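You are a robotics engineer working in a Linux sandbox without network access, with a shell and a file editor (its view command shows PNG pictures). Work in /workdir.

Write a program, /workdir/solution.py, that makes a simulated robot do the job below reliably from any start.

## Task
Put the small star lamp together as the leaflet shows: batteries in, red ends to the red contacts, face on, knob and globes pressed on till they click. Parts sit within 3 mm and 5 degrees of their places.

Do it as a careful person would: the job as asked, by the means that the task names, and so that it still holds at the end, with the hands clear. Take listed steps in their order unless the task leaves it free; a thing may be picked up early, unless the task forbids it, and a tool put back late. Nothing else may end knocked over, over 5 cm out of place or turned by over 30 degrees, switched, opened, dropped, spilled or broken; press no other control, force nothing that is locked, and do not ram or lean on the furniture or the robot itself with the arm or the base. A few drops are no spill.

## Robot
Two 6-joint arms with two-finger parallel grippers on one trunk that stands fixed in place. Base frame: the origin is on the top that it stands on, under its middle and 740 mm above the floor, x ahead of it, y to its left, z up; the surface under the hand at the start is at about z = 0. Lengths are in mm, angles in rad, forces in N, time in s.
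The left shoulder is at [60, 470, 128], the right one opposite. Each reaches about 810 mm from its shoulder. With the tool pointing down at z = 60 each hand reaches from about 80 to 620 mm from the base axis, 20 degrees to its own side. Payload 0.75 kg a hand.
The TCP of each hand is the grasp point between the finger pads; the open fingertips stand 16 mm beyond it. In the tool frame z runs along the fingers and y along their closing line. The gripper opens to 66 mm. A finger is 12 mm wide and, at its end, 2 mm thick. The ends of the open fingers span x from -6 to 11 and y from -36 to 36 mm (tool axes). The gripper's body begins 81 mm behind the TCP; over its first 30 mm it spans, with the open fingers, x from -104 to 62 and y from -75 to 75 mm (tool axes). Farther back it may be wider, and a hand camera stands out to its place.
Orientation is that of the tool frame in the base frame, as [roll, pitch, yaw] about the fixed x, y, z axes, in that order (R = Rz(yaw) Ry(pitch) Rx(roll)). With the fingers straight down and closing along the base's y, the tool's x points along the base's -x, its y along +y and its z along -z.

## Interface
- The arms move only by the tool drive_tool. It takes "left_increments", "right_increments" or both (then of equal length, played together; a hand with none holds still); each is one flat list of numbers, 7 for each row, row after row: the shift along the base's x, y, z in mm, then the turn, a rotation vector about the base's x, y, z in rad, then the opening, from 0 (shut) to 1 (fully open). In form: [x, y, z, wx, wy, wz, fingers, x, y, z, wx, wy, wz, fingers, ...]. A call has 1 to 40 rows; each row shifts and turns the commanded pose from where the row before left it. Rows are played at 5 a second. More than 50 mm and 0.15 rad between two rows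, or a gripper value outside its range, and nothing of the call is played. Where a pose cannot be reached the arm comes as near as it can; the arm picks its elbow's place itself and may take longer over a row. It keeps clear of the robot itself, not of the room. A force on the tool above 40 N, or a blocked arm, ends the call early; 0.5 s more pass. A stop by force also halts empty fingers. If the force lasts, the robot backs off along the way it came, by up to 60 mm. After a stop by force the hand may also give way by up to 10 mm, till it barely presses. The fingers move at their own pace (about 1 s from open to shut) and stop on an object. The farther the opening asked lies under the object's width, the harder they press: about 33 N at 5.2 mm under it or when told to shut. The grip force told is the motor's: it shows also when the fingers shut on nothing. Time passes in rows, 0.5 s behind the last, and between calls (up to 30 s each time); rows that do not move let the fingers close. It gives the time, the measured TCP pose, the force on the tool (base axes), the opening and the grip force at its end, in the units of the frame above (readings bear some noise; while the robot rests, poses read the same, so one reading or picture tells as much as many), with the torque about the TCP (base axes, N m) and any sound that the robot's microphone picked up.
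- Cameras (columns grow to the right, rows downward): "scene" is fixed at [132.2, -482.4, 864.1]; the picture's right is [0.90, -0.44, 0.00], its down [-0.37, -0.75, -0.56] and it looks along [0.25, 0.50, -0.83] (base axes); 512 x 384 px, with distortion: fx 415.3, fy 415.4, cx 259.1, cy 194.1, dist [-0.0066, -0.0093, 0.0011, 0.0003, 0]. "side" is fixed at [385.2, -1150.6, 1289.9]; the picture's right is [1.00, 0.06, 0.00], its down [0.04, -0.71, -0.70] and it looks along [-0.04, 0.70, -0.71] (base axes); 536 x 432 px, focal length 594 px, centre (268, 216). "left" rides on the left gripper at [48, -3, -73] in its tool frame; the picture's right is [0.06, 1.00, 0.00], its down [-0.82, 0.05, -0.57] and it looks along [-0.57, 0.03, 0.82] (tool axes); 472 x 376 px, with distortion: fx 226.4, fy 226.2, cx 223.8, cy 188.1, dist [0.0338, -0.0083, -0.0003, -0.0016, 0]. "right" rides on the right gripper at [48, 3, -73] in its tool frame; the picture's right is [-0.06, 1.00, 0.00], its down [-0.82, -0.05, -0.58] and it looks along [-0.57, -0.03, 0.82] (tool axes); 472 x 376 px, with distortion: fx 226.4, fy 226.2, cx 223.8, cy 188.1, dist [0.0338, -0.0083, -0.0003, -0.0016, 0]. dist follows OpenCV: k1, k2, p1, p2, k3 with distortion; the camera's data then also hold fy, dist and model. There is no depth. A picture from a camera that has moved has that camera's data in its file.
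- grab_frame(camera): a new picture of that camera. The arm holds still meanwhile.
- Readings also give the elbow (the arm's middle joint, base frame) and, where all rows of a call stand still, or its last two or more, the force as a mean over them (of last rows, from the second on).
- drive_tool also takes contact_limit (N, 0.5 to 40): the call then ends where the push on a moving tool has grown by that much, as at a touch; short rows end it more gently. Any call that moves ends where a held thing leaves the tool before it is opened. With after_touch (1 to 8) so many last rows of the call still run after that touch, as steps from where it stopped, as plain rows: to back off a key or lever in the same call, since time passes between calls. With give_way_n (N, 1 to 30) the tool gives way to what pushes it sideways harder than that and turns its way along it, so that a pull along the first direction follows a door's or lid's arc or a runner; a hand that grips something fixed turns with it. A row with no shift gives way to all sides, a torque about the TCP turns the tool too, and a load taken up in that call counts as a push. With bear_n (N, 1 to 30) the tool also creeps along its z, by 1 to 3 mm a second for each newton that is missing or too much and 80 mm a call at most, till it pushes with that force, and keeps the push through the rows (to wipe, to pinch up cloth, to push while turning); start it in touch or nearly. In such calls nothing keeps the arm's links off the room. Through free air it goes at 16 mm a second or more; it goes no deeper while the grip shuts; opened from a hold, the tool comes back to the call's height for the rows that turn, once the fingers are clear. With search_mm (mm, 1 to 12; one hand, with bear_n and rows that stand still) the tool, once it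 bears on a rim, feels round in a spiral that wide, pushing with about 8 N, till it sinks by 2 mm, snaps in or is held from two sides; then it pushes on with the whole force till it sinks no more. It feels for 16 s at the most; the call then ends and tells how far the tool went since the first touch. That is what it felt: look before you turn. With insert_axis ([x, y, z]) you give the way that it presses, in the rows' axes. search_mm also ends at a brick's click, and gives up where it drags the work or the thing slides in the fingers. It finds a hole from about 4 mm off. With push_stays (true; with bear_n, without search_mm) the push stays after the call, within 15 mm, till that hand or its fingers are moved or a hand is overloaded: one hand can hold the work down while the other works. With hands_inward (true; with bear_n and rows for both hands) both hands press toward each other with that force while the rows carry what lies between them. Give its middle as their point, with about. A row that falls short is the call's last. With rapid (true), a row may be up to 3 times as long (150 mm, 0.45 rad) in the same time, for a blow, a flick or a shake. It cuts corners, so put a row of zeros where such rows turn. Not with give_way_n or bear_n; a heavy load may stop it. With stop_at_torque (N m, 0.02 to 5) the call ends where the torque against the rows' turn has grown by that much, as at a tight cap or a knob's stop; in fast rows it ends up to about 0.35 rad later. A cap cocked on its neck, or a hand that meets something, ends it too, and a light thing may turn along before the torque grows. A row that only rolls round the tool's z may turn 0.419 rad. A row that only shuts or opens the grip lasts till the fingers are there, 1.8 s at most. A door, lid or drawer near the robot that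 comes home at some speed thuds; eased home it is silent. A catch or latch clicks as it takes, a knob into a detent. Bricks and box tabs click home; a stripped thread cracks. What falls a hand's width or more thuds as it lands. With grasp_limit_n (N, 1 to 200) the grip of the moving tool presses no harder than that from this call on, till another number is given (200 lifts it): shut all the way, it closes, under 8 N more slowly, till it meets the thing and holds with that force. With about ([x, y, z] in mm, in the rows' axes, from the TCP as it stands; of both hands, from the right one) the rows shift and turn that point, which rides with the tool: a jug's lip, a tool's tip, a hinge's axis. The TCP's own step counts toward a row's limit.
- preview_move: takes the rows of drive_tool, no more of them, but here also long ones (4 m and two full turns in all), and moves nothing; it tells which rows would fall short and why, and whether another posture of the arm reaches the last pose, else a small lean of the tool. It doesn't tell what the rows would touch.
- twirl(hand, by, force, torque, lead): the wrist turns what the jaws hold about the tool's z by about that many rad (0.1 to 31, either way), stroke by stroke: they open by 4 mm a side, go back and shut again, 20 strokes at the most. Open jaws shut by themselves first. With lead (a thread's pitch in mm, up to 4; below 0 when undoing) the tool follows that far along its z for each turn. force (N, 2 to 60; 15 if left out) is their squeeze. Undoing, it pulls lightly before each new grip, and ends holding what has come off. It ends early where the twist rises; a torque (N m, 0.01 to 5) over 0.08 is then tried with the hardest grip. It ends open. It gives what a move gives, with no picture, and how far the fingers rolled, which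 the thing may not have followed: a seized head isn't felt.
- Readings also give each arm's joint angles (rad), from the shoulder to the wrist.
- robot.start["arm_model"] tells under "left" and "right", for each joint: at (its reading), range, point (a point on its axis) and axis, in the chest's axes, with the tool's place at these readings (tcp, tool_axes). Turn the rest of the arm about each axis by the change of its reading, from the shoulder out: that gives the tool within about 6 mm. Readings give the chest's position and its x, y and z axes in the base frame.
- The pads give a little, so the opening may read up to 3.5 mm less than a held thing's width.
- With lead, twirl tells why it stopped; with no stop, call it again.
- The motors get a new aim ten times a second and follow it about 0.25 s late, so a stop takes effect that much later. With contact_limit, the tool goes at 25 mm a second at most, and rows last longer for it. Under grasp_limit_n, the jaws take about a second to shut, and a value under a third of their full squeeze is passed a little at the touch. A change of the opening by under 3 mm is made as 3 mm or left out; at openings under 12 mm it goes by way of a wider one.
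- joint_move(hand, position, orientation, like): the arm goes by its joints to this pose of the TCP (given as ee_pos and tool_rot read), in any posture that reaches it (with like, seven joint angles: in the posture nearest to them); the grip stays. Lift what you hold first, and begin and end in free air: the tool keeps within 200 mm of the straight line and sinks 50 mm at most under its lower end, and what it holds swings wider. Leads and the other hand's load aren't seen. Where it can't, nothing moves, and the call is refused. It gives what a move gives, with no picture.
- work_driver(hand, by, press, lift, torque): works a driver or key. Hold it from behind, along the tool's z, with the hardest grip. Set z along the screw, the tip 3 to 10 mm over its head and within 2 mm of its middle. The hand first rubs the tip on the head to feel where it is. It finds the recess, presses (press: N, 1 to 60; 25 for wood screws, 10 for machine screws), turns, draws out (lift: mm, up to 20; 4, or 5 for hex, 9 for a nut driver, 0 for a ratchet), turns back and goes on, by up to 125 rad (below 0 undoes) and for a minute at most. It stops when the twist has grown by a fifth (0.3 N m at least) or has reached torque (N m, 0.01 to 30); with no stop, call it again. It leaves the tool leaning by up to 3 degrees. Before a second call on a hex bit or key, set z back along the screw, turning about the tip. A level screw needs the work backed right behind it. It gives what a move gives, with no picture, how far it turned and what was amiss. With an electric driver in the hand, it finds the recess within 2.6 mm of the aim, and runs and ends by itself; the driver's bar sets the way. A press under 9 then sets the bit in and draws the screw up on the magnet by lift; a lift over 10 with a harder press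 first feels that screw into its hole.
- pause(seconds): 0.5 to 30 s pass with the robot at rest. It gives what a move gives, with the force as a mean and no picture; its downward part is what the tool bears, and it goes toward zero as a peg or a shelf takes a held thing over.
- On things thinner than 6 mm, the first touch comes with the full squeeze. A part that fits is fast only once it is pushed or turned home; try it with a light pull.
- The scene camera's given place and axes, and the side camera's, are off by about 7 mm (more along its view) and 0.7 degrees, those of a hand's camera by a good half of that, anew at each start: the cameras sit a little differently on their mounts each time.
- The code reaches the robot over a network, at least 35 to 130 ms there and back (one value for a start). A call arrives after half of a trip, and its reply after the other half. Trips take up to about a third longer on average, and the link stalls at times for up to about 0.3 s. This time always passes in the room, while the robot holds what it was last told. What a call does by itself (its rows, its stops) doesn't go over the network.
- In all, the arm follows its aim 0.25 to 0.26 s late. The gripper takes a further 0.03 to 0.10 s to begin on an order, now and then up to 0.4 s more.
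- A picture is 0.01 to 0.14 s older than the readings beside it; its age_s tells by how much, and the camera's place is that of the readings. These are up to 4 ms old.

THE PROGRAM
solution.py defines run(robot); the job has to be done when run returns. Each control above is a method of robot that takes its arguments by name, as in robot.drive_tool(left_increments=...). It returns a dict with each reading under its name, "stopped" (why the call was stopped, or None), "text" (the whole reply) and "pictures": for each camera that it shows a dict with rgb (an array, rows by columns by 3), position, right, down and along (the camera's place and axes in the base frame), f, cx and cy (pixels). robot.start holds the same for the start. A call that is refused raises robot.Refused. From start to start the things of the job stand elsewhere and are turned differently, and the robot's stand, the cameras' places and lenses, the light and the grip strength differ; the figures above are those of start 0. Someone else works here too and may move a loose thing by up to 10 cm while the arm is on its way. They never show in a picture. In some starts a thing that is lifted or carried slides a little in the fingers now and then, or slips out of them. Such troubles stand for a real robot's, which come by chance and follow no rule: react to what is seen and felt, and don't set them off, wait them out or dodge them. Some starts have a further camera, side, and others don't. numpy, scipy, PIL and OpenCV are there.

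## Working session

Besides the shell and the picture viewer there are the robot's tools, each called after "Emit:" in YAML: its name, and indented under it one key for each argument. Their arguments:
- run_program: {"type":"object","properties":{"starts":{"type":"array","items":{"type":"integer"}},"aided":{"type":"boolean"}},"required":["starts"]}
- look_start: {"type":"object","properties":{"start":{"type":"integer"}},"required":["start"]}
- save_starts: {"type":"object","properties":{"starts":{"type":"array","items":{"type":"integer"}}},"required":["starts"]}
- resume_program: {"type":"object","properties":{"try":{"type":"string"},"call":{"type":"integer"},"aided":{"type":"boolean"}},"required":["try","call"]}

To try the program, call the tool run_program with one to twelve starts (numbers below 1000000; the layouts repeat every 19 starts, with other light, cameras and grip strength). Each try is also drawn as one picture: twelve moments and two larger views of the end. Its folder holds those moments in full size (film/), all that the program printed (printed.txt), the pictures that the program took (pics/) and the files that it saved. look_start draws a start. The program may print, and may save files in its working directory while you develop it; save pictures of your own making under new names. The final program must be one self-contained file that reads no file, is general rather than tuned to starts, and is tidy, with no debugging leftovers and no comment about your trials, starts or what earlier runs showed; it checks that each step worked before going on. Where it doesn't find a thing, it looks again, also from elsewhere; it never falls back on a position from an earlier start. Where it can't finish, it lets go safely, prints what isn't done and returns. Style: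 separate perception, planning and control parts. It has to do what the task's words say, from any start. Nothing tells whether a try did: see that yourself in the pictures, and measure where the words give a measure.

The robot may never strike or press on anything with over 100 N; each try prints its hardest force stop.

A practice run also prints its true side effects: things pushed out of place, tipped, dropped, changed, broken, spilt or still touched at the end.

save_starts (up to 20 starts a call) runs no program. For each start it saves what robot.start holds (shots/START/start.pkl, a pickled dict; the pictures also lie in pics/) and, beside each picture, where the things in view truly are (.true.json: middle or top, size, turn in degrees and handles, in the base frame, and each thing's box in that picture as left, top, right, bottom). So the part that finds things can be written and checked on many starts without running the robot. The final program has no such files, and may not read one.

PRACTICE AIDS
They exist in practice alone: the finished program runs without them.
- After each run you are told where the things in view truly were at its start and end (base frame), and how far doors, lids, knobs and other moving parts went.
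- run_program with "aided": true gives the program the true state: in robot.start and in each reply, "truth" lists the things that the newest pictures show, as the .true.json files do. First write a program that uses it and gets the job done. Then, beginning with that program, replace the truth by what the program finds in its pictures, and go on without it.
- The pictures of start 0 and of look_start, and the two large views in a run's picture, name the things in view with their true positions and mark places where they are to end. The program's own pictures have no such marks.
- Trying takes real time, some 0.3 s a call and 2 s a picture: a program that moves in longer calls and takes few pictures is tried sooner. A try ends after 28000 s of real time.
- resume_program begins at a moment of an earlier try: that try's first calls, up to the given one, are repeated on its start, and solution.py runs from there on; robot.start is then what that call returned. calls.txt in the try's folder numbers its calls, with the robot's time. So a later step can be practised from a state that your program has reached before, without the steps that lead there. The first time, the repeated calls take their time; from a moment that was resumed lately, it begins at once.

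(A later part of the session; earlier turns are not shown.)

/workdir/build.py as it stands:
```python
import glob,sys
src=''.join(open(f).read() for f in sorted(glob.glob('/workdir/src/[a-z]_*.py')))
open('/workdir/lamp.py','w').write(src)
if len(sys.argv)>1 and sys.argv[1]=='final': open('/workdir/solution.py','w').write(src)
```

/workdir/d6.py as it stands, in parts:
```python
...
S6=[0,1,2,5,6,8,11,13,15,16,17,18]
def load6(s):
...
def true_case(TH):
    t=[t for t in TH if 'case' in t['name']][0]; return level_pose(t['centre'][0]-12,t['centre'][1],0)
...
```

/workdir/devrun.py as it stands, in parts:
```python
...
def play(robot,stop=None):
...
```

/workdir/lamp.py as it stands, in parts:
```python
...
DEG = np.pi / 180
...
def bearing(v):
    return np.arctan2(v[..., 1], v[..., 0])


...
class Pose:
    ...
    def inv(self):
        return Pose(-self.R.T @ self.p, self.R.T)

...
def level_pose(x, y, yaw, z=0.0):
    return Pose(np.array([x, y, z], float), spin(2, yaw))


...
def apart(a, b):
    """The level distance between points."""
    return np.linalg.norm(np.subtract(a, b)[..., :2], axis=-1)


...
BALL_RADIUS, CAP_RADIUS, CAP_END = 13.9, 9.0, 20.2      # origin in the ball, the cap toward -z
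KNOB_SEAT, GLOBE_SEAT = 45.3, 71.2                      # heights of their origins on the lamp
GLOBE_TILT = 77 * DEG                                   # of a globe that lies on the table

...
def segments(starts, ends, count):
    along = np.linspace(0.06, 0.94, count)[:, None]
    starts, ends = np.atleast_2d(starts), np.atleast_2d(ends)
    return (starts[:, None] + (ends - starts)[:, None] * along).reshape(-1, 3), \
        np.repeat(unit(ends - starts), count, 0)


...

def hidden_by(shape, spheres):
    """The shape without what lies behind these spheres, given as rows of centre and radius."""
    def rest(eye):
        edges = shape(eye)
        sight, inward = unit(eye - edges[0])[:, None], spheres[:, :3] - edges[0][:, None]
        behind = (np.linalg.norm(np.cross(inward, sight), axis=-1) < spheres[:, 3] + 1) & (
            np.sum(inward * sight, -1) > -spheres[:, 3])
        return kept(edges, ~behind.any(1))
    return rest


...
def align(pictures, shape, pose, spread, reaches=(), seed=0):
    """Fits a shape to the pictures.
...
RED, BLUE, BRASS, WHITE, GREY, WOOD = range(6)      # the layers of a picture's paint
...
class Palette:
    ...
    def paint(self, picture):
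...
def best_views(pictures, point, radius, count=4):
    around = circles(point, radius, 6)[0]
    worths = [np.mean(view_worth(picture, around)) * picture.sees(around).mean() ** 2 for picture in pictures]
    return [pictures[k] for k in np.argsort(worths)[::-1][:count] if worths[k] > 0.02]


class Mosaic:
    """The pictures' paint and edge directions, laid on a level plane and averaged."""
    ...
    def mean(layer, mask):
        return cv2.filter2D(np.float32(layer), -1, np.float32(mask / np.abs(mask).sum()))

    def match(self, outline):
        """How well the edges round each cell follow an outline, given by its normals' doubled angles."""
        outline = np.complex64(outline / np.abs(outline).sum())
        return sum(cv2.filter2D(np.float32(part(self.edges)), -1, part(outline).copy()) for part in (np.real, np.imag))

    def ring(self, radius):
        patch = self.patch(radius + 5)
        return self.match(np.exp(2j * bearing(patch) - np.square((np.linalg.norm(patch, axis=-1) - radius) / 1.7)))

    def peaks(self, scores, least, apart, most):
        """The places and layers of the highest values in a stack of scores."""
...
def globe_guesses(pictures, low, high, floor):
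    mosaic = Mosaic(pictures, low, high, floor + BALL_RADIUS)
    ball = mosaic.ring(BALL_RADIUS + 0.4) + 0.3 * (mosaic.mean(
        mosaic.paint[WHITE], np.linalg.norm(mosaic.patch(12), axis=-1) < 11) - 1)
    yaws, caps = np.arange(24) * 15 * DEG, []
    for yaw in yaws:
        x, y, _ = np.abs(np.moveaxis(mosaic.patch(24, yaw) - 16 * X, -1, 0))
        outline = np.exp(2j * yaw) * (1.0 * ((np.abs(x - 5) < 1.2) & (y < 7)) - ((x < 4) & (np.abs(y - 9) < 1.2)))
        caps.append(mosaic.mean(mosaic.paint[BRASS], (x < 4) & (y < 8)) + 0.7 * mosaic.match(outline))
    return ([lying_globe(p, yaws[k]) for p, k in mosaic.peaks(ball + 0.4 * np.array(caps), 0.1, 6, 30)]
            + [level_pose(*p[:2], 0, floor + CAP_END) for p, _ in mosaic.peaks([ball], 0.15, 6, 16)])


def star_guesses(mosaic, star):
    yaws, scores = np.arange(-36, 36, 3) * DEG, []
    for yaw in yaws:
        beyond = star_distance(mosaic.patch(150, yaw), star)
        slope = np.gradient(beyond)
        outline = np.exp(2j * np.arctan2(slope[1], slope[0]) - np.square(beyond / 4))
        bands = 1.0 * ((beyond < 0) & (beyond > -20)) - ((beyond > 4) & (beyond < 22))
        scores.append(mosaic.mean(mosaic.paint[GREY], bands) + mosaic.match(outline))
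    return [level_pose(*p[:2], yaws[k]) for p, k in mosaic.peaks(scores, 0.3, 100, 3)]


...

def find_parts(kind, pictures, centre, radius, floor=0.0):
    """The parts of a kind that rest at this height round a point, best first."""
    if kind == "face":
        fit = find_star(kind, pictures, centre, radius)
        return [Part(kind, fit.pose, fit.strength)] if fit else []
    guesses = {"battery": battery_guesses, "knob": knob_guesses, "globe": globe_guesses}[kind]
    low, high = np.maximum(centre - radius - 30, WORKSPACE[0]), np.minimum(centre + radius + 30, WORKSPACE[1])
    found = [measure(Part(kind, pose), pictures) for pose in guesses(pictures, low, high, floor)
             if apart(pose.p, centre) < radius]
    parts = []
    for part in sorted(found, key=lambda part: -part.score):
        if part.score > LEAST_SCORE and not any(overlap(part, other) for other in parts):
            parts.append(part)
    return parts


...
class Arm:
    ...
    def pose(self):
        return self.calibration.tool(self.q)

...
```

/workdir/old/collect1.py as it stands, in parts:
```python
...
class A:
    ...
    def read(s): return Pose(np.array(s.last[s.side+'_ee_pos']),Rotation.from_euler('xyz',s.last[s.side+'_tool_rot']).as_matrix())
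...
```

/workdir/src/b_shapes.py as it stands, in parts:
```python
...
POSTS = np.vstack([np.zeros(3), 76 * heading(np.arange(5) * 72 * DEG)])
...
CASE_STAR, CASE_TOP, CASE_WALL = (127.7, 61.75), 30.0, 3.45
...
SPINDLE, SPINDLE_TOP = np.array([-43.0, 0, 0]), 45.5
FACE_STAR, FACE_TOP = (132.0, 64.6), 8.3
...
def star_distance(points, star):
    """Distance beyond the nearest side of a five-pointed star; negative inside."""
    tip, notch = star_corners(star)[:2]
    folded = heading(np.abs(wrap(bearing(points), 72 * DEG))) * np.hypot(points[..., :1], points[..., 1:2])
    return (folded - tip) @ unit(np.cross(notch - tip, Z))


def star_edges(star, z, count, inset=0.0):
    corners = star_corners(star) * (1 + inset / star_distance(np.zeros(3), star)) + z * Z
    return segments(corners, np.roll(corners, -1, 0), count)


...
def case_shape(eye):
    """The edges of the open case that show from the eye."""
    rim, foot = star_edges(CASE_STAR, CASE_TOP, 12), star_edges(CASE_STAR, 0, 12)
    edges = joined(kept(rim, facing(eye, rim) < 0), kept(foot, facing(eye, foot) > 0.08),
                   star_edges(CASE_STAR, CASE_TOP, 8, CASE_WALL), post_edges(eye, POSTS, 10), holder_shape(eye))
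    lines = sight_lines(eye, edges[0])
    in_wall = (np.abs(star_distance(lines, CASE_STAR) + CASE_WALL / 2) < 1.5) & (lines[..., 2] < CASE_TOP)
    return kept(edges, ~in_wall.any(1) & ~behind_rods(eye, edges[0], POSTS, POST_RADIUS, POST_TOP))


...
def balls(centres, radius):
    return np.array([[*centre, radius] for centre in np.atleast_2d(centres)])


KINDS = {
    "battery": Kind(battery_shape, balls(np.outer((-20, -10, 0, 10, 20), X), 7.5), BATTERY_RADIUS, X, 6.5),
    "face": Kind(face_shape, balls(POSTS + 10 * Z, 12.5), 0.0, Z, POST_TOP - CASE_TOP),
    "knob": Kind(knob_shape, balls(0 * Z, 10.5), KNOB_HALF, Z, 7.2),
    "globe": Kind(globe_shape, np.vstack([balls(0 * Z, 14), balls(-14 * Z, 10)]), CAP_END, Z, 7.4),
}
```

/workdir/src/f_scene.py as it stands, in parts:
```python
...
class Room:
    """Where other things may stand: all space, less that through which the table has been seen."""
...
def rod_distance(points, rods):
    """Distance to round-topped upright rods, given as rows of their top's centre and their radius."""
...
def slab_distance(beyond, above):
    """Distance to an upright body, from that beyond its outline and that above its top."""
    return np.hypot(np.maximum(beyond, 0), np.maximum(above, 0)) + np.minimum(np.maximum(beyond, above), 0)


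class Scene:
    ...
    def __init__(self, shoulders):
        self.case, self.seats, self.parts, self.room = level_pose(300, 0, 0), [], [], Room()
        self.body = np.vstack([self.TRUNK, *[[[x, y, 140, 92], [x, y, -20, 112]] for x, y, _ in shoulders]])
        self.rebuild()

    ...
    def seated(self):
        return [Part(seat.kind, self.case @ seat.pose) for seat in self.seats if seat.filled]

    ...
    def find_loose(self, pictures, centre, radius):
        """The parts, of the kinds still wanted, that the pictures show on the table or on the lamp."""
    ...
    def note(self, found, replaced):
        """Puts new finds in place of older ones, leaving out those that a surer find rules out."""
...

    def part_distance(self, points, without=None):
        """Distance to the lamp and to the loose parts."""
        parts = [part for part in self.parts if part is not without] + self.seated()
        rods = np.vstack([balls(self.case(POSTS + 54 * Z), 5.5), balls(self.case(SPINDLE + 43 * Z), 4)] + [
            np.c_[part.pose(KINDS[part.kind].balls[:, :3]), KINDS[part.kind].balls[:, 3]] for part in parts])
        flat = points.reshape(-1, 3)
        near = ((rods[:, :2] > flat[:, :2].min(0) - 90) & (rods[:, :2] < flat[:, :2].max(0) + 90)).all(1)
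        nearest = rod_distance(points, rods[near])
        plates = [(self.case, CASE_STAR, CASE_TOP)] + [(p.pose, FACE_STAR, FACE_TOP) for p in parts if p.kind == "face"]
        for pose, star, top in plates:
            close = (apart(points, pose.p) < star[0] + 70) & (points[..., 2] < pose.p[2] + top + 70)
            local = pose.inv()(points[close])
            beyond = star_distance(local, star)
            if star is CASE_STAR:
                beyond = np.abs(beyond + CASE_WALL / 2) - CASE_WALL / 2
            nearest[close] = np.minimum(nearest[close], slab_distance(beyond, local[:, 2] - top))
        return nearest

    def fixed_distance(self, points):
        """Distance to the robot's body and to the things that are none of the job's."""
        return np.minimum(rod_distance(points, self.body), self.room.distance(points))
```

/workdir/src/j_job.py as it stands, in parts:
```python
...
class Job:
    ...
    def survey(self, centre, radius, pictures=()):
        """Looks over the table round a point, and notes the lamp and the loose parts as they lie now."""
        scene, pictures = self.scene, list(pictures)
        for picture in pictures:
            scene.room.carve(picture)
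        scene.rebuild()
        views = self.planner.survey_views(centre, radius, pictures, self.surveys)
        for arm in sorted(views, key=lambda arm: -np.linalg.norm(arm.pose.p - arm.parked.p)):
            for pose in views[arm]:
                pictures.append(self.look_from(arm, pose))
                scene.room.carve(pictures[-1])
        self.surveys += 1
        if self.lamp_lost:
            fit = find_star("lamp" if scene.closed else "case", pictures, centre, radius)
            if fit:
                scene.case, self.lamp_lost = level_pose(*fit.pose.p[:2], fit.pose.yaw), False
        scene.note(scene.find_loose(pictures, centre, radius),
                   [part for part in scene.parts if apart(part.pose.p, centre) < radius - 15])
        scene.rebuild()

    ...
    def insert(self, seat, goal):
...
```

View /workdir/v/a.png

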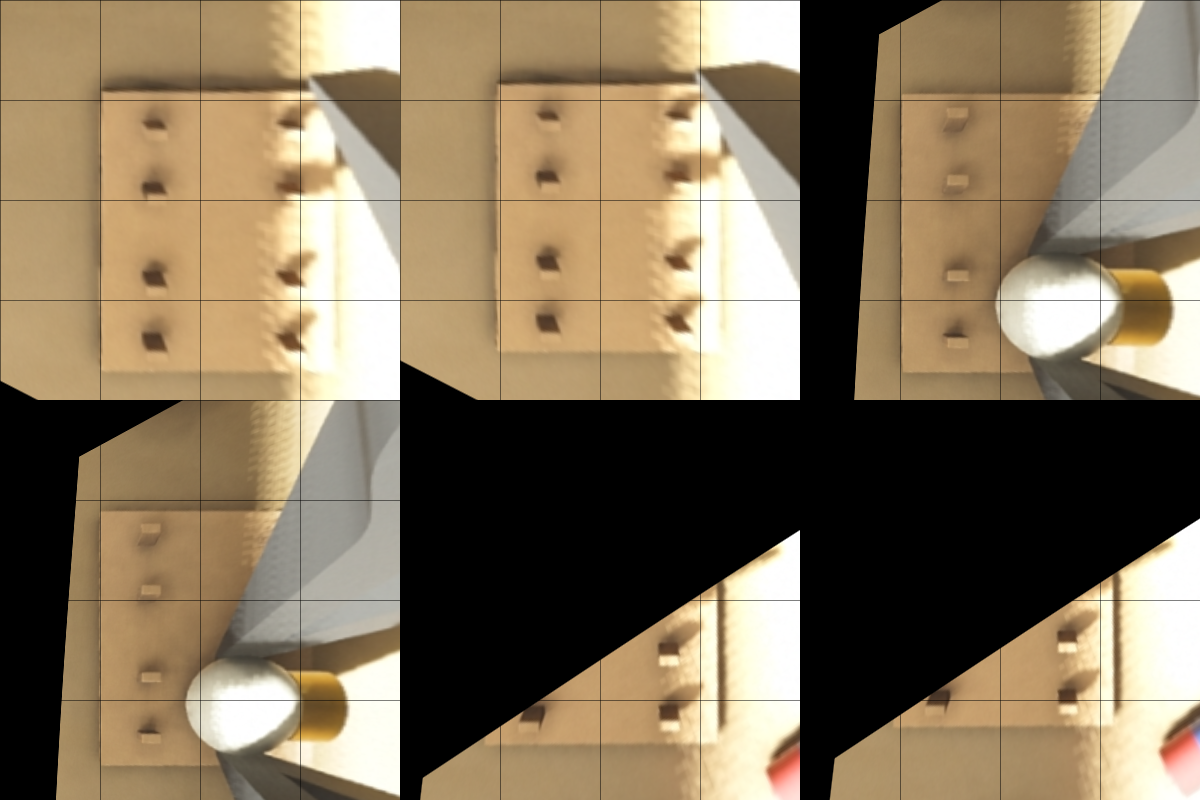

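```bash
cd /workdir && python3 - <<'E'
f='src/b_shapes.py'; s=open(f).read()
s=s.replace('''GLOBE_TILT = 77''','''CARD_HALF = np.array([42.0, 35, 4])                     # the batteries' card: half length, half width, top
CARD_PEGS = np.array([[x, y, 9.0] for x in (-32, -13, 13, 32) for y in (-20, 20)])
GLOBE_TILT = 77''')
s=s.replace('''def hidden_by(''','''def card_shape(eye):
    corners = CARD_HALF * [[1, 1, 1], [-1, 1, 1], [-1, -1, 1], [1, -1, 1]]
    return segments(corners, np.roll(corners, -1, 0), 12)


def card_distance(points):
    return (np.abs(points) - CARD_HALF)[..., :2].max(-1)


def hidden_by(''')
open(f,'w').write(s)
f='src/e_find.py'; s=open(f).read()
s=s.replace('''    def ring(self, radius):
        patch = self.patch(radius + 5)
        return self.match(np.exp(2j * bearing(patch) - np.square((np.linalg.norm(patch, axis=-1) - radius) / 1.7)))
''','''    def outline(self, beyond, width):
        """The same for an outline that is given by the distance beyond it over a patch."""
        slope = np.gradient(beyond)
        return self.match(np.exp(2j * np.arctan2(slope[1], slope[0]) - np.square(beyond / width)))
''')
s=s.replace('''    ball = mosaic.ring(BALL_RADIUS + 0.4) + 0.3 * (mosaic.mean(
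        mosaic.paint[WHITE], np.linalg.norm(mosaic.patch(12), axis=-1) < 11) - 1)
''','''    beyond = np.linalg.norm(mosaic.patch(19), axis=-1) - BALL_RADIUS
    ball = mosaic.outline(beyond - 0.4, 1.7) + 0.3 * (mosaic.mean(mosaic.paint[WHITE], beyond < -3) - 1)
''')
s=s.replace('''        slope = np.gradient(beyond)
        outline = np.exp(2j * np.arctan2(slope[1], slope[0]) - np.square(beyond / 4))
        bands = 1.0 * ((beyond < 0) & (beyond > -20)) - ((beyond > 4) & (beyond < 22))
        scores.append(mosaic.mean(mosaic.paint[GREY], bands) + mosaic.match(outline))
''','''        bands = 1.0 * ((beyond < 0) & (beyond > -20)) - ((beyond > 4) & (beyond < 22))
        scores.append(mosaic.mean(mosaic.paint[GREY], bands) + mosaic.outline(beyond, 4))
''')
s=s.replace('''def find_parts(kind''','''def find_card(pictures, centre, radius):
    """The pose of the batteries' card, which has nearly the table's colour, or None."""
    mosaic = Mosaic(pictures, centre - radius - 50, centre + radius + 50, CARD_HALF[2], 2.5)
    yaws = np.arange(30) * 6 * DEG
    scores = [mosaic.outline(beyond, 2.5) + 0.15 * mosaic.mean(mosaic.paint[WOOD], beyond < 0)
              for beyond in (card_distance(mosaic.patch(60, yaw)) for yaw in yaws)]
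    fits = [align(best_views(pictures, p, 45), card_shape, level_pose(*p[:2], yaws[k]), [3, 3, 0.3, 1e-3, 1e-3, 0.06], (6,))
            for p, k in mosaic.peaks(scores, 0.25, 20, 4)]
    return max((fit for fit in fits if fit.share > 0.6 and fit.count > 60), key=lambda fit: fit.share, default=None)


def find_parts(kind''')
open(f,'w').write(s)
E
python3 build.py; cat > s6.py <<'E'
from rv import *
import lamp
a0=lamp.align
def al(*a,**k):
    r=a0(*a,**k); print('  (%d,%d %.2f %.2f %d)'%(*r.pose.p[:2],r.share,r.strength,r.count),end=''); return r
lamp.align=al
for s in S6:
    P,TH=load6(s); t0=time.time(); print(s,[t['centre'][:2] for t in TH if 'card' in t['name']],end=''); f=find_card(P,true_case(TH).p,450); print(' %.1fs'%(time.time()-t0))
E
python3 s6.py
```

```text
0 [[426.0, -255.0]]  (425,-255 0.97 0.69 175)  (239,313 0.34 0.25 122)  (74,-124 0.12 0.08 179)  (89,-145 0.18 0.12 184) 2.3s
1 [[426.0, -155.0]]  (425,-155 0.99 0.72 170)  (90,-42 0.20 0.12 143)  (112,-62 0.19 0.10 155)  (170,-23 0.22 0.15 127) 2.0s
2 [[426.0, -255.0]]  (425,-254 0.96 0.61 185)  (240,318 0.49 0.38 83)  (69,-116 0.19 0.12 161)  (144,-198 0.25 0.15 180) 2.4s
5 [[426.0, -155.0]]  (425,-154 0.96 0.64 169)  (111,-62 0.20 0.13 161)  (197,502 0.30 0.19 172)  (90,-42 0.25 0.15 143) 2.5s
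6 [[430.0, -213.0]]  (429,-213 0.95 0.67 158)  (113,-168 0.16 0.10 183)  (239,326 0.29 0.21 113)  (95,-151 0.27 0.17 180) 2.6s
8 [[384.0, -275.0]]  (75,-129 0.21 0.13 166)  (307,238 0.31 0.22 156)  (384,-275 0.88 0.54 192)  (106,-164 0.22 0.14 177) 2.4s
11 [[426.0, -255.0]]  (425,-255 0.98 0.71 192)  (96,-152 0.19 0.12 161)  (341,-262 0.41 0.28 178)  (262,330 0.21 0.16 142) 2.3s
13 [[426.0, -255.0]]  (425,-255 0.99 0.71 169)  (112,-170 0.23 0.13 175)  (90,-146 0.19 0.12 160)  (76,-127 0.05 0.04 146) 2.2s
15 [[426.0, -205.0]]  (425,-205 0.98 0.63 171)  (68,-63 0.17 0.10 142)  (92,-94 0.16 0.10 164)  (197,453 0.31 0.17 166) 2.2s
16 [[426.0, -105.0]]  (425,-105 0.95 0.68 169)  (179,-379 0.37 0.26 117)  (241,471 0.39 0.28 158)  (104,-6 0.26 0.16 152) 2.0s
17 [[426.0, -155.0]]  (425,-155 0.96 0.68 173)  (220,421 0.33 0.23 139)  (93,-42 0.20 0.11 178)  (209,258 0.29 0.18 170) 2.3s
18 [[425.0, -255.0]]  (425,-255 0.94 0.60 177)  (95,-152 0.28 0.17 179)  (222,315 0.25 0.17 102)  (77,-128 0.18 0.10 171) 2.2s
```

```bash
cd /workdir && python3 - <<'E'
f='src/e_find.py'; s=open(f).read()
s=s.replace('''    return max((fit for fit in fits if fit.share > 0.6 and fit.count > 60), key=lambda fit: fit.share, default=None)
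''','''    fits = [fit for fit in fits if fit.share > 0.65 and fit.count > 90]
    return max(fits, key=lambda fit: fit.share).pose if fits else None
''')
open(f,'w').write(s)
f='src/f_scene.py'; s=open(f).read()
s=s.replace('''        self.case, self.seats, self.parts, self.room = level_pose(300, 0, 0), [], [], Room()
''','''        self.case, self.card, self.seats, self.parts, self.room = level_pose(300, 0, 0), None, [], [], Room()
''')
a=s.index('    def part_distance'); b=s.index('    def fixed_distance')
s=s[:a]+'''    def part_distance(self, points, without=None):
        """Distance to the lamp, the card and the loose parts."""
        parts = [part for part in self.parts if part is not without] + self.seated()
        rods = [balls(self.case(POSTS + 54 * Z), 5.5), balls(self.case(SPINDLE + 43 * Z), 4)] + [
            np.c_[part.pose(KINDS[part.kind].balls[:, :3]), KINDS[part.kind].balls[:, 3]] for part in parts]
        slabs = [(self.case, wall_distance, CASE_TOP)] + [
            (part.pose, lambda local: star_distance(local, FACE_STAR), FACE_TOP) for part in parts if part.kind == "face"]
        if self.card:
            rods.append(balls(self.card(CARD_PEGS), 3))
            slabs.append((self.card, card_distance, CARD_HALF[2]))
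        rods, flat = np.vstack(rods), points.reshape(-1, 3)
        near = ((rods[:, :2] > flat[:, :2].min(0) - 90) & (rods[:, :2] < flat[:, :2].max(0) + 90)).all(1)
        nearest = rod_distance(points, rods[near])
        for pose, outline, top in slabs:
            close = (apart(points, pose.p) < 200) & (points[..., 2] < pose.p[2] + top + 70)
            local = pose.inv()(points[close])
            nearest[close] = np.minimum(nearest[close], slab_distance(outline(local), local[:, 2] - top))
        return nearest

'''+s[b:]
open(f,'w').write(s)
f='src/b_shapes.py'; s=open(f).read()
s=s.replace('''def star_edges(''','''def wall_distance(points):
    """Level distance from the case's wall."""
    return np.abs(star_distance(points, CASE_STAR) + CASE_WALL / 2) - CASE_WALL / 2


def star_edges(''')
s=s.replace("in_wall = (np.abs(star_distance(lines, CASE_STAR) + CASE_WALL / 2) < 1.5) & (lines[..., 2] < CASE_TOP)","in_wall = (wall_distance(lines) < -0.2) & (lines[..., 2] < CASE_TOP)")
open(f,'w').write(s)
f='src/j_job.py'; s=open(f).read()
s=s.replace('''        scene.note(scene.find_loose(pictures, centre, radius),
''','''        scene.card = find_card(pictures, centre, radius) or scene.card
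        scene.note(scene.find_loose(pictures, centre, radius),
''')
open(f,'w').write(s)
E
python3 build.py
cat > solution.py <<'E'
import sys; sys.path.insert(0,'/workdir')
import devrun
def run(robot): devrun.play(robot,'survey')
E
free -m
```

```text
               total        used        free      shared  buff/cache   available
Mem:            3984         330        3244          13         631        3654
Swap:              0           0           0
```

Emit:
run_program:
  starts: [1,5,7,9,12,16]

```text
start 1: the program ran to its end; ended at 228 s after 105 calls; force stops 0; side effects: none; picture: runs/016_start1/film.png
truly, at the start (base frame, mm): star face plate middle [318.0, 358.0, 10.0], turned 164.0 degrees; battery middle [576.0, -203.0, 7.0], turned -178.0 degrees; battery middle [359.0, -174.0, 7.0], turned -121.0 degrees; lamp globe middle [202.0, -109.0, 13.0], turned 17.0 degrees; lamp globe middle [301.0, -175.0, 13.0], turned -85.0 degrees; lamp globe middle [142.0, -120.0, 13.0], turned -149.0 degrees; lamp globe middle [132.0, -274.0, 13.0], turned -8.0 degrees; lamp globe middle [104.0, -216.0, 13.0], turned 167.0 degrees; lamp globe middle [566.0, -152.0, 13.0], turned -173.0 degrees; dimmer knob middle [326.0, -97.0, 7.0], turned 127.0 degrees; star lamp case middle [315.0, 70.0, 29.0], turned -90.0 degrees; cinnamon tin middle [308.0, -285.0, 43.0], turned -124.0 degrees; cloves tin middle [228.0, -285.0, 43.0], turned -56.0 degrees; poppy seeds tin middle [388.0, -285.0, 43.0], turned -107.0 degrees; mace tin middle [308.0, -365.0, 43.0], turned -90.0 degrees; leaflet middle [628.0, 129.0, 133.0], turned -90.0 degrees
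truly, at the end (base frame, mm): star face plate middle [318.0, 358.0, 10.0], turned 164.0 degrees; battery middle [576.0, -203.0, 7.0], turned -178.0 degrees; battery middle [359.0, -174.0, 7.0], turned -121.0 degrees; lamp globe middle [202.0, -109.0, 13.0], turned 17.0 degrees; lamp globe middle [301.0, -175.0, 13.0], turned -85.0 degrees; lamp globe middle [142.0, -120.0, 13.0], turned -149.0 degrees; lamp globe middle [132.0, -274.0, 13.0], turned -8.0 degrees; lamp globe middle [104.0, -216.0, 13.0], turned 167.0 degrees; lamp globe middle [566.0, -152.0, 13.0], turned -173.0 degrees; dimmer knob middle [326.0, -97.0, 7.0], turned 127.0 degrees; mace tin middle [308.0, -365.0, 43.0], turned -90.0 degrees; thyme tin middle [388.0, -365.0, 43.0], turned -73.0 degrees; paprika tin middle [228.0, -365.0, 43.0], turned -107.0 degrees; short divider middle [395.0, -514.0, 27.0], turned -90.0 degrees; cinnamon tin middle [308.0, -285.0, 43.0], turned -124.0 degrees; short divider middle [433.0, -514.0, 27.0], turned -90.0 degrees
calls 105 pics 44 cpu 46 real 241 MB 414

start 5: the program ran to its end; ended at 226 s after 104 calls; force stops 0; side effects: none; picture: runs/016_start5/film.png
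truly, at the start (base frame, mm): star face plate middle [287.0, 348.0, 10.0], turned -94.0 degrees; battery middle [109.0, -89.0, 7.0], turned -57.0 degrees; battery middle [503.0, -143.0, 7.0], turned 82.0 degrees; lamp globe middle [221.0, -147.0, 13.0], turned -168.0 degrees; lamp globe middle [141.0, -146.0, 13.0], turned 84.0 degrees; lamp globe middle [5.0, -108.0, 13.0], turned -58.0 degrees; lamp globe middle [278.0, -195.0, 13.0], turned 84.0 degrees; lamp globe middle [332.0, -96.0, 13.0], turned 42.0 degrees; lamp globe middle [538.0, -224.0, 13.0], turned -28.0 degrees; dimmer knob middle [476.0, -265.0, 7.0], turned -167.0 degrees; poppy seeds tin middle [388.0, -285.0, 43.0], turned -107.0 degrees; cinnamon tin middle [308.0, -285.0, 43.0], turned -124.0 degrees; star lamp case middle [315.0, 70.0, 29.0], turned -90.0 degrees; battery card middle [426.0, -155.0, 6.0], turned -90.0 degrees; cloves tin middle [228.0, -285.0, 43.0], turned -56.0 degrees; thyme tin middle [388.0, -365.0, 43.0], turned -73.0 degrees
truly, at the end (base frame, mm): star face plate middle [287.0, 348.0, 10.0], turned -94.0 degrees; battery middle [109.0, -89.0, 7.0], turned -57.0 degrees; battery middle [503.0, -143.0, 7.0], turned 82.0 degrees; lamp globe middle [221.0, -147.0, 13.0], turned -168.0 degrees; lamp globe middle [141.0, -146.0, 13.0], turned 84.0 degrees; lamp globe middle [5.0, -108.0, 13.0], turned -58.0 degrees; lamp globe middle [278.0, -195.0, 13.0], turned 84.0 degrees; lamp globe middle [332.0, -96.0, 13.0], turned 42.0 degrees; lamp globe middle [538.0, -224.0, 13.0], turned -28.0 degrees; dimmer knob middle [476.0, -265.0, 7.0], turned -167.0 degrees; mace tin middle [308.0, -365.0, 43.0], turned -90.0 degrees; thyme tin middle [388.0, -365.0, 43.0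], turned -73.0 degrees; paprika tin middle [228.0, -365.0, 43.0], turned -107.0 degrees; short divider middle [395.0, -514.0, 27.0], turned -90.0 degrees; cinnamon tin middle [308.0, -285.0, 43.0], turned -124.0 degrees; short divider middle [433.0, -514.0, 27.0], turned -90.0 degrees
calls 104 pics 44 cpu 45 real 224 MB 413

start 7: the program ran to its end; ended at 222 s after 102 calls; force stops 0; side effects: none; picture: runs/016_start7/film.png
truly, at the start (base frame, mm): star face plate middle [262.0, 252.0, 10.0], turned -60.0 degrees; battery middle [221.0, -297.0, 7.0], turned -140.0 degrees; battery middle [493.0, -217.0, 7.0], turned -28.0 degrees; lamp globe middle [241.0, -227.0, 13.0], turned -152.0 degrees; lamp globe middle [339.0, -319.0, 13.0], turned -94.0 degrees; lamp globe middle [87.0, -170.0, 13.0], turned -31.0 degrees; lamp globe middle [6.0, -269.0, 13.0], turned -166.0 degrees; lamp globe middle [120.0, -233.0, 13.0], turned -17.0 degrees; lamp globe middle [323.0, -185.0, 13.0], turned -70.0 degrees; dimmer knob middle [509.0, -294.0, 7.0], turned 157.0 degrees; star lamp case middle [315.0, -30.0, 29.0], turned -90.0 degrees; poppy seeds tin middle [388.0, -385.0, 43.0], turned -107.0 degrees; cinnamon tin middle [308.0, -385.0, 43.0], turned -124.0 degrees; thyme tin middle [388.0, -465.0, 43.0], turned -73.0 degrees; cloves tin middle [228.0, -385.0, 43.0], turned -56.0 degrees; mace tin middle [308.0, -465.0, 43.0], turned -90.0 degrees
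truly, at the end (base frame, mm): star face plate middle [262.0, 252.0, 10.0], turned -60.0 degrees; battery middle [221.0, -297.0, 7.0], turned -140.0 degrees; battery middle [493.0, -217.0, 7.0], turned -28.0 degrees; lamp globe middle [241.0, -227.0, 13.0], turned -152.0 degrees; lamp globe middle [339.0, -319.0, 13.0], turned -94.0 degrees; lamp globe middle [87.0, -170.0, 13.0], turned -31.0 degrees; lamp globe middle [6.0, -269.0, 13.0], turned -166.0 degrees; lamp globe middle [120.0, -233.0, 13.0], turned -17.0 degrees; lamp globe middle [323.0, -185.0, 13.0], turned -70.0 degrees; dimmer knob middle [509.0, -294.0, 7.0], turned 157.0 degrees; salt mill head middle [323.0, 455.0, 20.0], turned 90.0 degrees; pepper mill barrel middle [358.0, 540.0, 46.0], turned 90.0 degrees; knurled top nut middle [283.0, 545.0, 9.0], turned 90.0 degrees; drive plate middle [218.0, 475.0, 6.0], turned 90.0 degrees; salt grinding ring middle [218.0, 550.0, 7.0], turned 90.0 degrees; mill spindle middle [373.0, 675.0, 79.0], turned -90.0 degrees
calls 102 pics 43 cpu 45 real 220 MB 424

start 9: the program ran to its end; ended at 200 s after 93 calls; force stops 0; side effects: none; picture: runs/016_start9/film.png
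truly, at the start (base frame, mm): star face plate middle [280.0, 347.0, 10.0], turned -180.0 degrees; battery middle [254.0, -86.0, 7.0], turned -5.0 degrees; battery middle [455.0, -73.0, 7.0], turned 90.0 degrees; lamp globe middle [133.0, -95.0, 13.0], turned 157.0 degrees; lamp globe middle [102.0, -231.0, 13.0], turned -167.0 degrees; lamp globe middle [212.0, -192.0, 13.0], turned 19.0 degrees; lamp globe middle [75.0, -99.0, 13.0], turned -71.0 degrees; lamp globe middle [459.0, -274.0, 13.0], turned -29.0 degrees; lamp globe middle [342.0, -182.0, 13.0], turned -22.0 degrees; dimmer knob middle [494.0, -80.0, 7.0], turned -25.0 degrees; poppy seeds tin middle [388.0, -285.0, 43.0], turned -107.0 degrees; cinnamon tin middle [308.0, -285.0, 43.0], turned -124.0 degrees; battery card middle [426.0, -155.0, 6.0], turned -90.0 degrees; cloves tin middle [228.0, -285.0, 43.0], turned -56.0 degrees; thyme tin middle [388.0, -365.0, 43.0], turned -73.0 degrees; mace tin middle [308.0, -365.0, 43.0], turned -90.0 degrees
truly, at the end (base frame, mm): star face plate middle [280.0, 347.0, 10.0], turned -180.0 degrees; battery middle [254.0, -86.0, 7.0], turned -5.0 degrees; battery middle [455.0, -73.0, 7.0], turned 90.0 degrees; lamp globe middle [133.0, -95.0, 13.0], turned 157.0 degrees; lamp globe middle [102.0, -231.0, 13.0], turned -167.0 degrees; lamp globe middle [212.0, -192.0, 13.0], turned 19.0 degrees; lamp globe middle [75.0, -99.0, 13.0], turned -71.0 degrees; lamp globe middle [459.0, -274.0, 13.0], turned -29.0 degrees; lamp globe middle [342.0, -182.0, 13.0], turned -22.0 degrees; dimmer knob middle [494.0, -80.0, 7.0], turned -25.0 degrees; poppy seeds tin middle [388.0, -285.0, 43.0], turned -107.0 degrees; battery card middle [426.0, -155.0,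 6.0], turned -90.0 degrees; thyme tin middle [388.0, -365.0, 43.0], turned -73.0 degrees; salt mill head middle [323.0, 555.0, 20.0], turned 90.0 degrees; cinnamon tin middle [308.0, -285.0, 43.0], turned -124.0 degrees; pepper mill barrel middle [358.0, 640.0, 46.0], turned 90.0 degrees
calls 93 pics 43 cpu 46 real 202 MB 416

start 12: the program ran to its end; ended at 355 s after 148 calls; force stops 0; side effects: none; picture: runs/016_start12/film.png
truly, at the start (base frame, mm): star face plate middle [234.0, 239.0, 10.0], turned -71.0 degrees; battery middle [562.0, -269.0, 7.0], turned 148.0 degrees; battery middle [113.0, -230.0, 7.0], turned 127.0 degrees; lamp globe middle [85.0, -337.0, 13.0], turned -180.0 degrees; lamp globe middle [184.0, -271.0, 13.0], turned 44.0 degrees; lamp globe middle [317.0, -320.0, 13.0], turned -173.0 degrees; lamp globe middle [247.0, -277.0, 13.0], turned 115.0 degrees; lamp globe middle [200.0, -192.0, 13.0], turned -95.0 degrees; lamp globe middle [461.0, -336.0, 13.0], turned -55.0 degrees; dimmer knob middle [346.0, -216.0, 7.0], turned 106.0 degrees; star lamp case middle [315.0, -30.0, 29.0], turned -90.0 degrees; cinnamon tin middle [308.0, -385.0, 43.0], turned -124.0 degrees; cloves tin middle [228.0, -385.0, 43.0], turned -56.0 degrees; mace tin middle [308.0, -465.0, 43.0], turned -90.0 degrees; poppy seeds tin middle [388.0, -385.0, 43.0], turned -107.0 degrees; paprika tin middle [228.0, -465.0, 43.0], turned -107.0 degrees
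truly, at the end (base frame, mm): star face plate middle [234.0, 239.0, 10.0], turned -71.0 degrees; battery middle [562.0, -269.0, 7.0], turned 148.0 degrees; battery middle [113.0, -230.0, 7.0], turned 127.0 degrees; lamp globe middle [85.0, -337.0, 13.0], turned -180.0 degrees; lamp globe middle [184.0, -271.0, 13.0], turned 44.0 degrees; lamp globe middle [317.0, -320.0, 13.0], turned -173.0 degrees; lamp globe middle [247.0, -277.0, 13.0], turned 115.0 degrees; lamp globe middle [200.0, -192.0, 13.0], turned -95.0 degrees; lamp globe middle [461.0, -336.0, 13.0], turned -55.0 degrees; dimmer knob middle [346.0, -216.0, 7.0], turned 106.0 degrees; salt mill head middle [323.0, 455.0, 20.0], turned 90.0 degrees; pepper mill barrel middle [358.0, 540.0, 46.0], turned 90.0 degrees; drive plate middle [218.0, 475.0, 6.0], turned 90.0 degrees; knurled top nut middle [283.0, 545.0, 9.0], turned 90.0 degrees; cloves tin middle [228.0, -385.0, 43.0], turned -56.0 degrees; salt grinding ring middle [218.0, 550.0, 7.0], turned 90.0 degrees
46 the case wasn't seen well enough
calls 148 pics 62 cpu 68 real 354 MB 417

start 16: the program ran to its end; ended at 373 s after 163 calls; force stops 0; side effects: none; picture: runs/016_start16/film.png
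truly, at the start (base frame, mm): star face plate middle [348.0, 403.0, 10.0], turned -54.0 degrees; battery middle [130.0, -62.0, 7.0], turned -110.0 degrees; battery middle [281.0, -153.0, 7.0], turned -63.0 degrees; lamp globe middle [333.0, -128.0, 13.0], turned 37.0 degrees; lamp globe middle [41.0, -149.0, 13.0], turned 79.0 degrees; lamp globe middle [549.0, -100.0, 13.0], turned 55.0 degrees; lamp globe middle [253.0, -68.0, 13.0], turned 138.0 degrees; lamp globe middle [126.0, -126.0, 13.0], turned 120.0 degrees; lamp globe middle [336.0, -48.0, 13.0], turned -38.0 degrees; dimmer knob middle [404.0, -34.0, 7.0], turned -146.0 degrees; star lamp case middle [315.0, 120.0, 29.0], turned -90.0 degrees; cinnamon tin middle [308.0, -235.0, 43.0], turned -124.0 degrees; poppy seeds tin middle [388.0, -235.0, 43.0], turned -107.0 degrees; battery card middle [426.0, -105.0, 6.0], turned -90.0 degrees; cloves tin middle [228.0, -235.0, 43.0], turned -56.0 degrees; mace tin middle [308.0, -315.0, 43.0], turned -90.0 degrees
truly, at the end (base frame, mm): star face plate middle [348.0, 403.0, 10.0], turned -54.0 degrees; battery middle [130.0, -62.0, 7.0], turned -110.0 degrees; battery middle [281.0, -153.0, 7.0], turned -63.0 degrees; lamp globe middle [333.0, -128.0, 13.0], turned 37.0 degrees; lamp globe middle [41.0, -149.0, 13.0], turned 79.0 degrees; lamp globe middle [549.0, -100.0, 13.0], turned 55.0 degrees; lamp globe middle [253.0, -68.0, 13.0], turned 138.0 degrees; lamp globe middle [126.0, -126.0, 13.0], turned 120.0 degrees; lamp globe middle [336.0, -48.0, 13.0], turned -38.0 degrees; dimmer knob middle [404.0, -34.0, 7.0], turned -146.0 degrees; short divider middle [395.0, -464.0, 27.0], turned -90.0 degrees; mace tin middle [308.0, -315.0, 43.0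], turned -90.0 degrees; short divider middle [433.0, -464.0, 27.0], turned -90.0 degrees; thyme tin middle [388.0, -315.0, 43.0], turned -73.0 degrees; paprika tin middle [228.0, -315.0, 43.0], turned -107.0 degrees; spice drawer box middle [268.0, -563.0, 29.0], turned -90.0 degrees
27 the views of the case don't agree
57 the views of the case don't agree
calls 163 pics 66 cpu 69 real 351 MB 418
```

```bash
cd /workdir && for s in 1 5 7 9 12 16; do echo "== $s"; awk '/sight/{printf "%s ",$3; next}{print}' runs/016_start$s/trace.txt | sed 's/np.float64//g' | cut -c1-420; done
```

```text
== 1
0.85 0.83 0.89 0.80 0.81 0.85 0.80 0.81 0.87 0.87 0.90 0.89 0.82 0.89 0.85 0.86 0.91 0.90 50 calibrated [301.5  68.1   0. ] [(1.0), (1.8)]
105 survey [301.5  68.1   0. ] 450 g(564,-150,13.9 L 0.59) f(319,368,-0.5 0.57) g(139,-119,13.9 L 0.56) g(201,-114,13.9 L 0.54) g(103,-214,13.9 L 0.53) g(131,-279,13.9 L 0.53) g(297,-177,13.9 L 0.48) b(575,-204,7.0 0.43) k(325,-98,7.0 0.34) b(357,-174,7.0 0.33)
== 5
0.89 0.84 0.88 0.88 0.91 0.91 0.88 0.89 0.84 0.83 0.81 0.77 0.81 0.86 0.81 0.78 0.86 0.85 48 calibrated [306.6  68.8   0. ] [(0.8), (1.2)]
104 survey [306.6  68.8   0. ] 450 f(277,347,-0.5 0.69) g(539,-228,13.9 L 0.52) g(148,-146,13.9 L 0.50) g(223,-144,13.9 L 0.47) g(285,-197,13.9 L 0.45) b(112,-89,7.0 0.37) g(338,-99,13.9 L 0.37) g(6,-111,13.9 L 0.36) b(506,-145,7.0 0.34) k(480,-265,7.0 0.27)
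== 7
0.89 0.79 0.80 0.82 0.79 0.84 0.82 0.81 0.78 0.79 0.75 0.83 0.76 0.84 0.83 0.78 0.82 0.91 49 calibrated [302.1 -30.2   0. ] [(1.3), (1.4)]
102 survey [302.1 -30.2   0. ] 450 f(248,245,-1.3 0.60) g(4,-266,13.9 L 0.49) g(118,-236,13.9 L 0.47) g(335,-318,13.9 L 0.46) g(84,-173,13.9 L 0.43) b(491,-216,7.0 0.37) b(220,-296,7.0 0.30) k(508,-294,7.0 0.26) g(239,-224,13.9 L 0.24) g(212,224,20.2 0.11)
== 9
0.88 0.82 0.88 0.87 0.85 0.83 0.91 0.90 0.86 0.88 0.85 0.84 0.95 0.89 0.85 0.87 0.87 0.86 42 calibrated [302.7  69.5   0. ] [(0.9), (1.5)]
93 survey [302.7  69.5   0. ] 450 f(281,359,-0.5 0.64) g(339,-186,13.9 L 0.54) g(455,-278,13.9 L 0.53) g(132,-91,13.9 L 0.52) g(99,-227,13.9 L 0.51) g(211,-195,13.9 L 0.47) g(70,-100,20.2 0.33) b(453,-74,7.0 0.30) k(493,-82,7.0 0.29) b(252,-86,7.0 0.28)
== 12
0.86 0.78 0.80 0.80 0.75 0.85 0.81 0.78 0.78 0.38 0.40 0.31 0.33 0.28 0.91 0.82 0.84 0.92 46 >> the case wasn't seen well enough
0.88 0.77 0.79 0.78 0.74 0.81 0.84 0.77 0.76 0.84 0.91 0.91 0.84 0.83 0.92 0.82 0.89 0.84 93 calibrated [309.9 -38.6   0. ] [(1.7), (2.1)]
148 survey [309.9 -38.6   0. ] 450 f(232,227,-1.3 0.68) g(86,-338,13.9 L 0.50) b(565,-282,7.0 0.50) g(189,-280,13.9 L 0.44) g(459,-348,13.9 L 0.42) g(318,-325,13.9 L 0.41) g(201,-199,13.9 L 0.39) g(253,-284,13.9 L 0.38) b(116,-235,7.0 0.34) k(350,-225,7.0 0.32)
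== 16
0.83 0.75 0.76 0.73 0.83 0.79 0.76 0.78 0.79 27 >> the views of the case don't agree
0.77 0.75 0.75 0.75 0.81 0.80 0.76 0.73 0.77 57 >> the views of the case don't agree
0.80 0.78 0.79 0.78 0.82 0.81 0.77 0.81 0.80 0.89 0.94 0.89 0.93 0.93 0.92 0.88 0.83 0.93 111 calibrated [295.2 121.4   0. ] [(0.9), (2.1)]
163 survey [295.2 121.4   0. ] 450 g(122,-123,13.9 L 0.62) g(328,-129,13.9 L 0.58) f(330,396,-0.1 0.56) g(37,-149,13.9 L 0.54) g(544,-100,13.9 L 0.49) b(122,-60,7.0 0.45) b(274,-152,7.0 0.41) g(247,-64,13.9 L 0.39) g(327,-49,13.9 L 0.37) k(397,-32,7.0 0.30)
```

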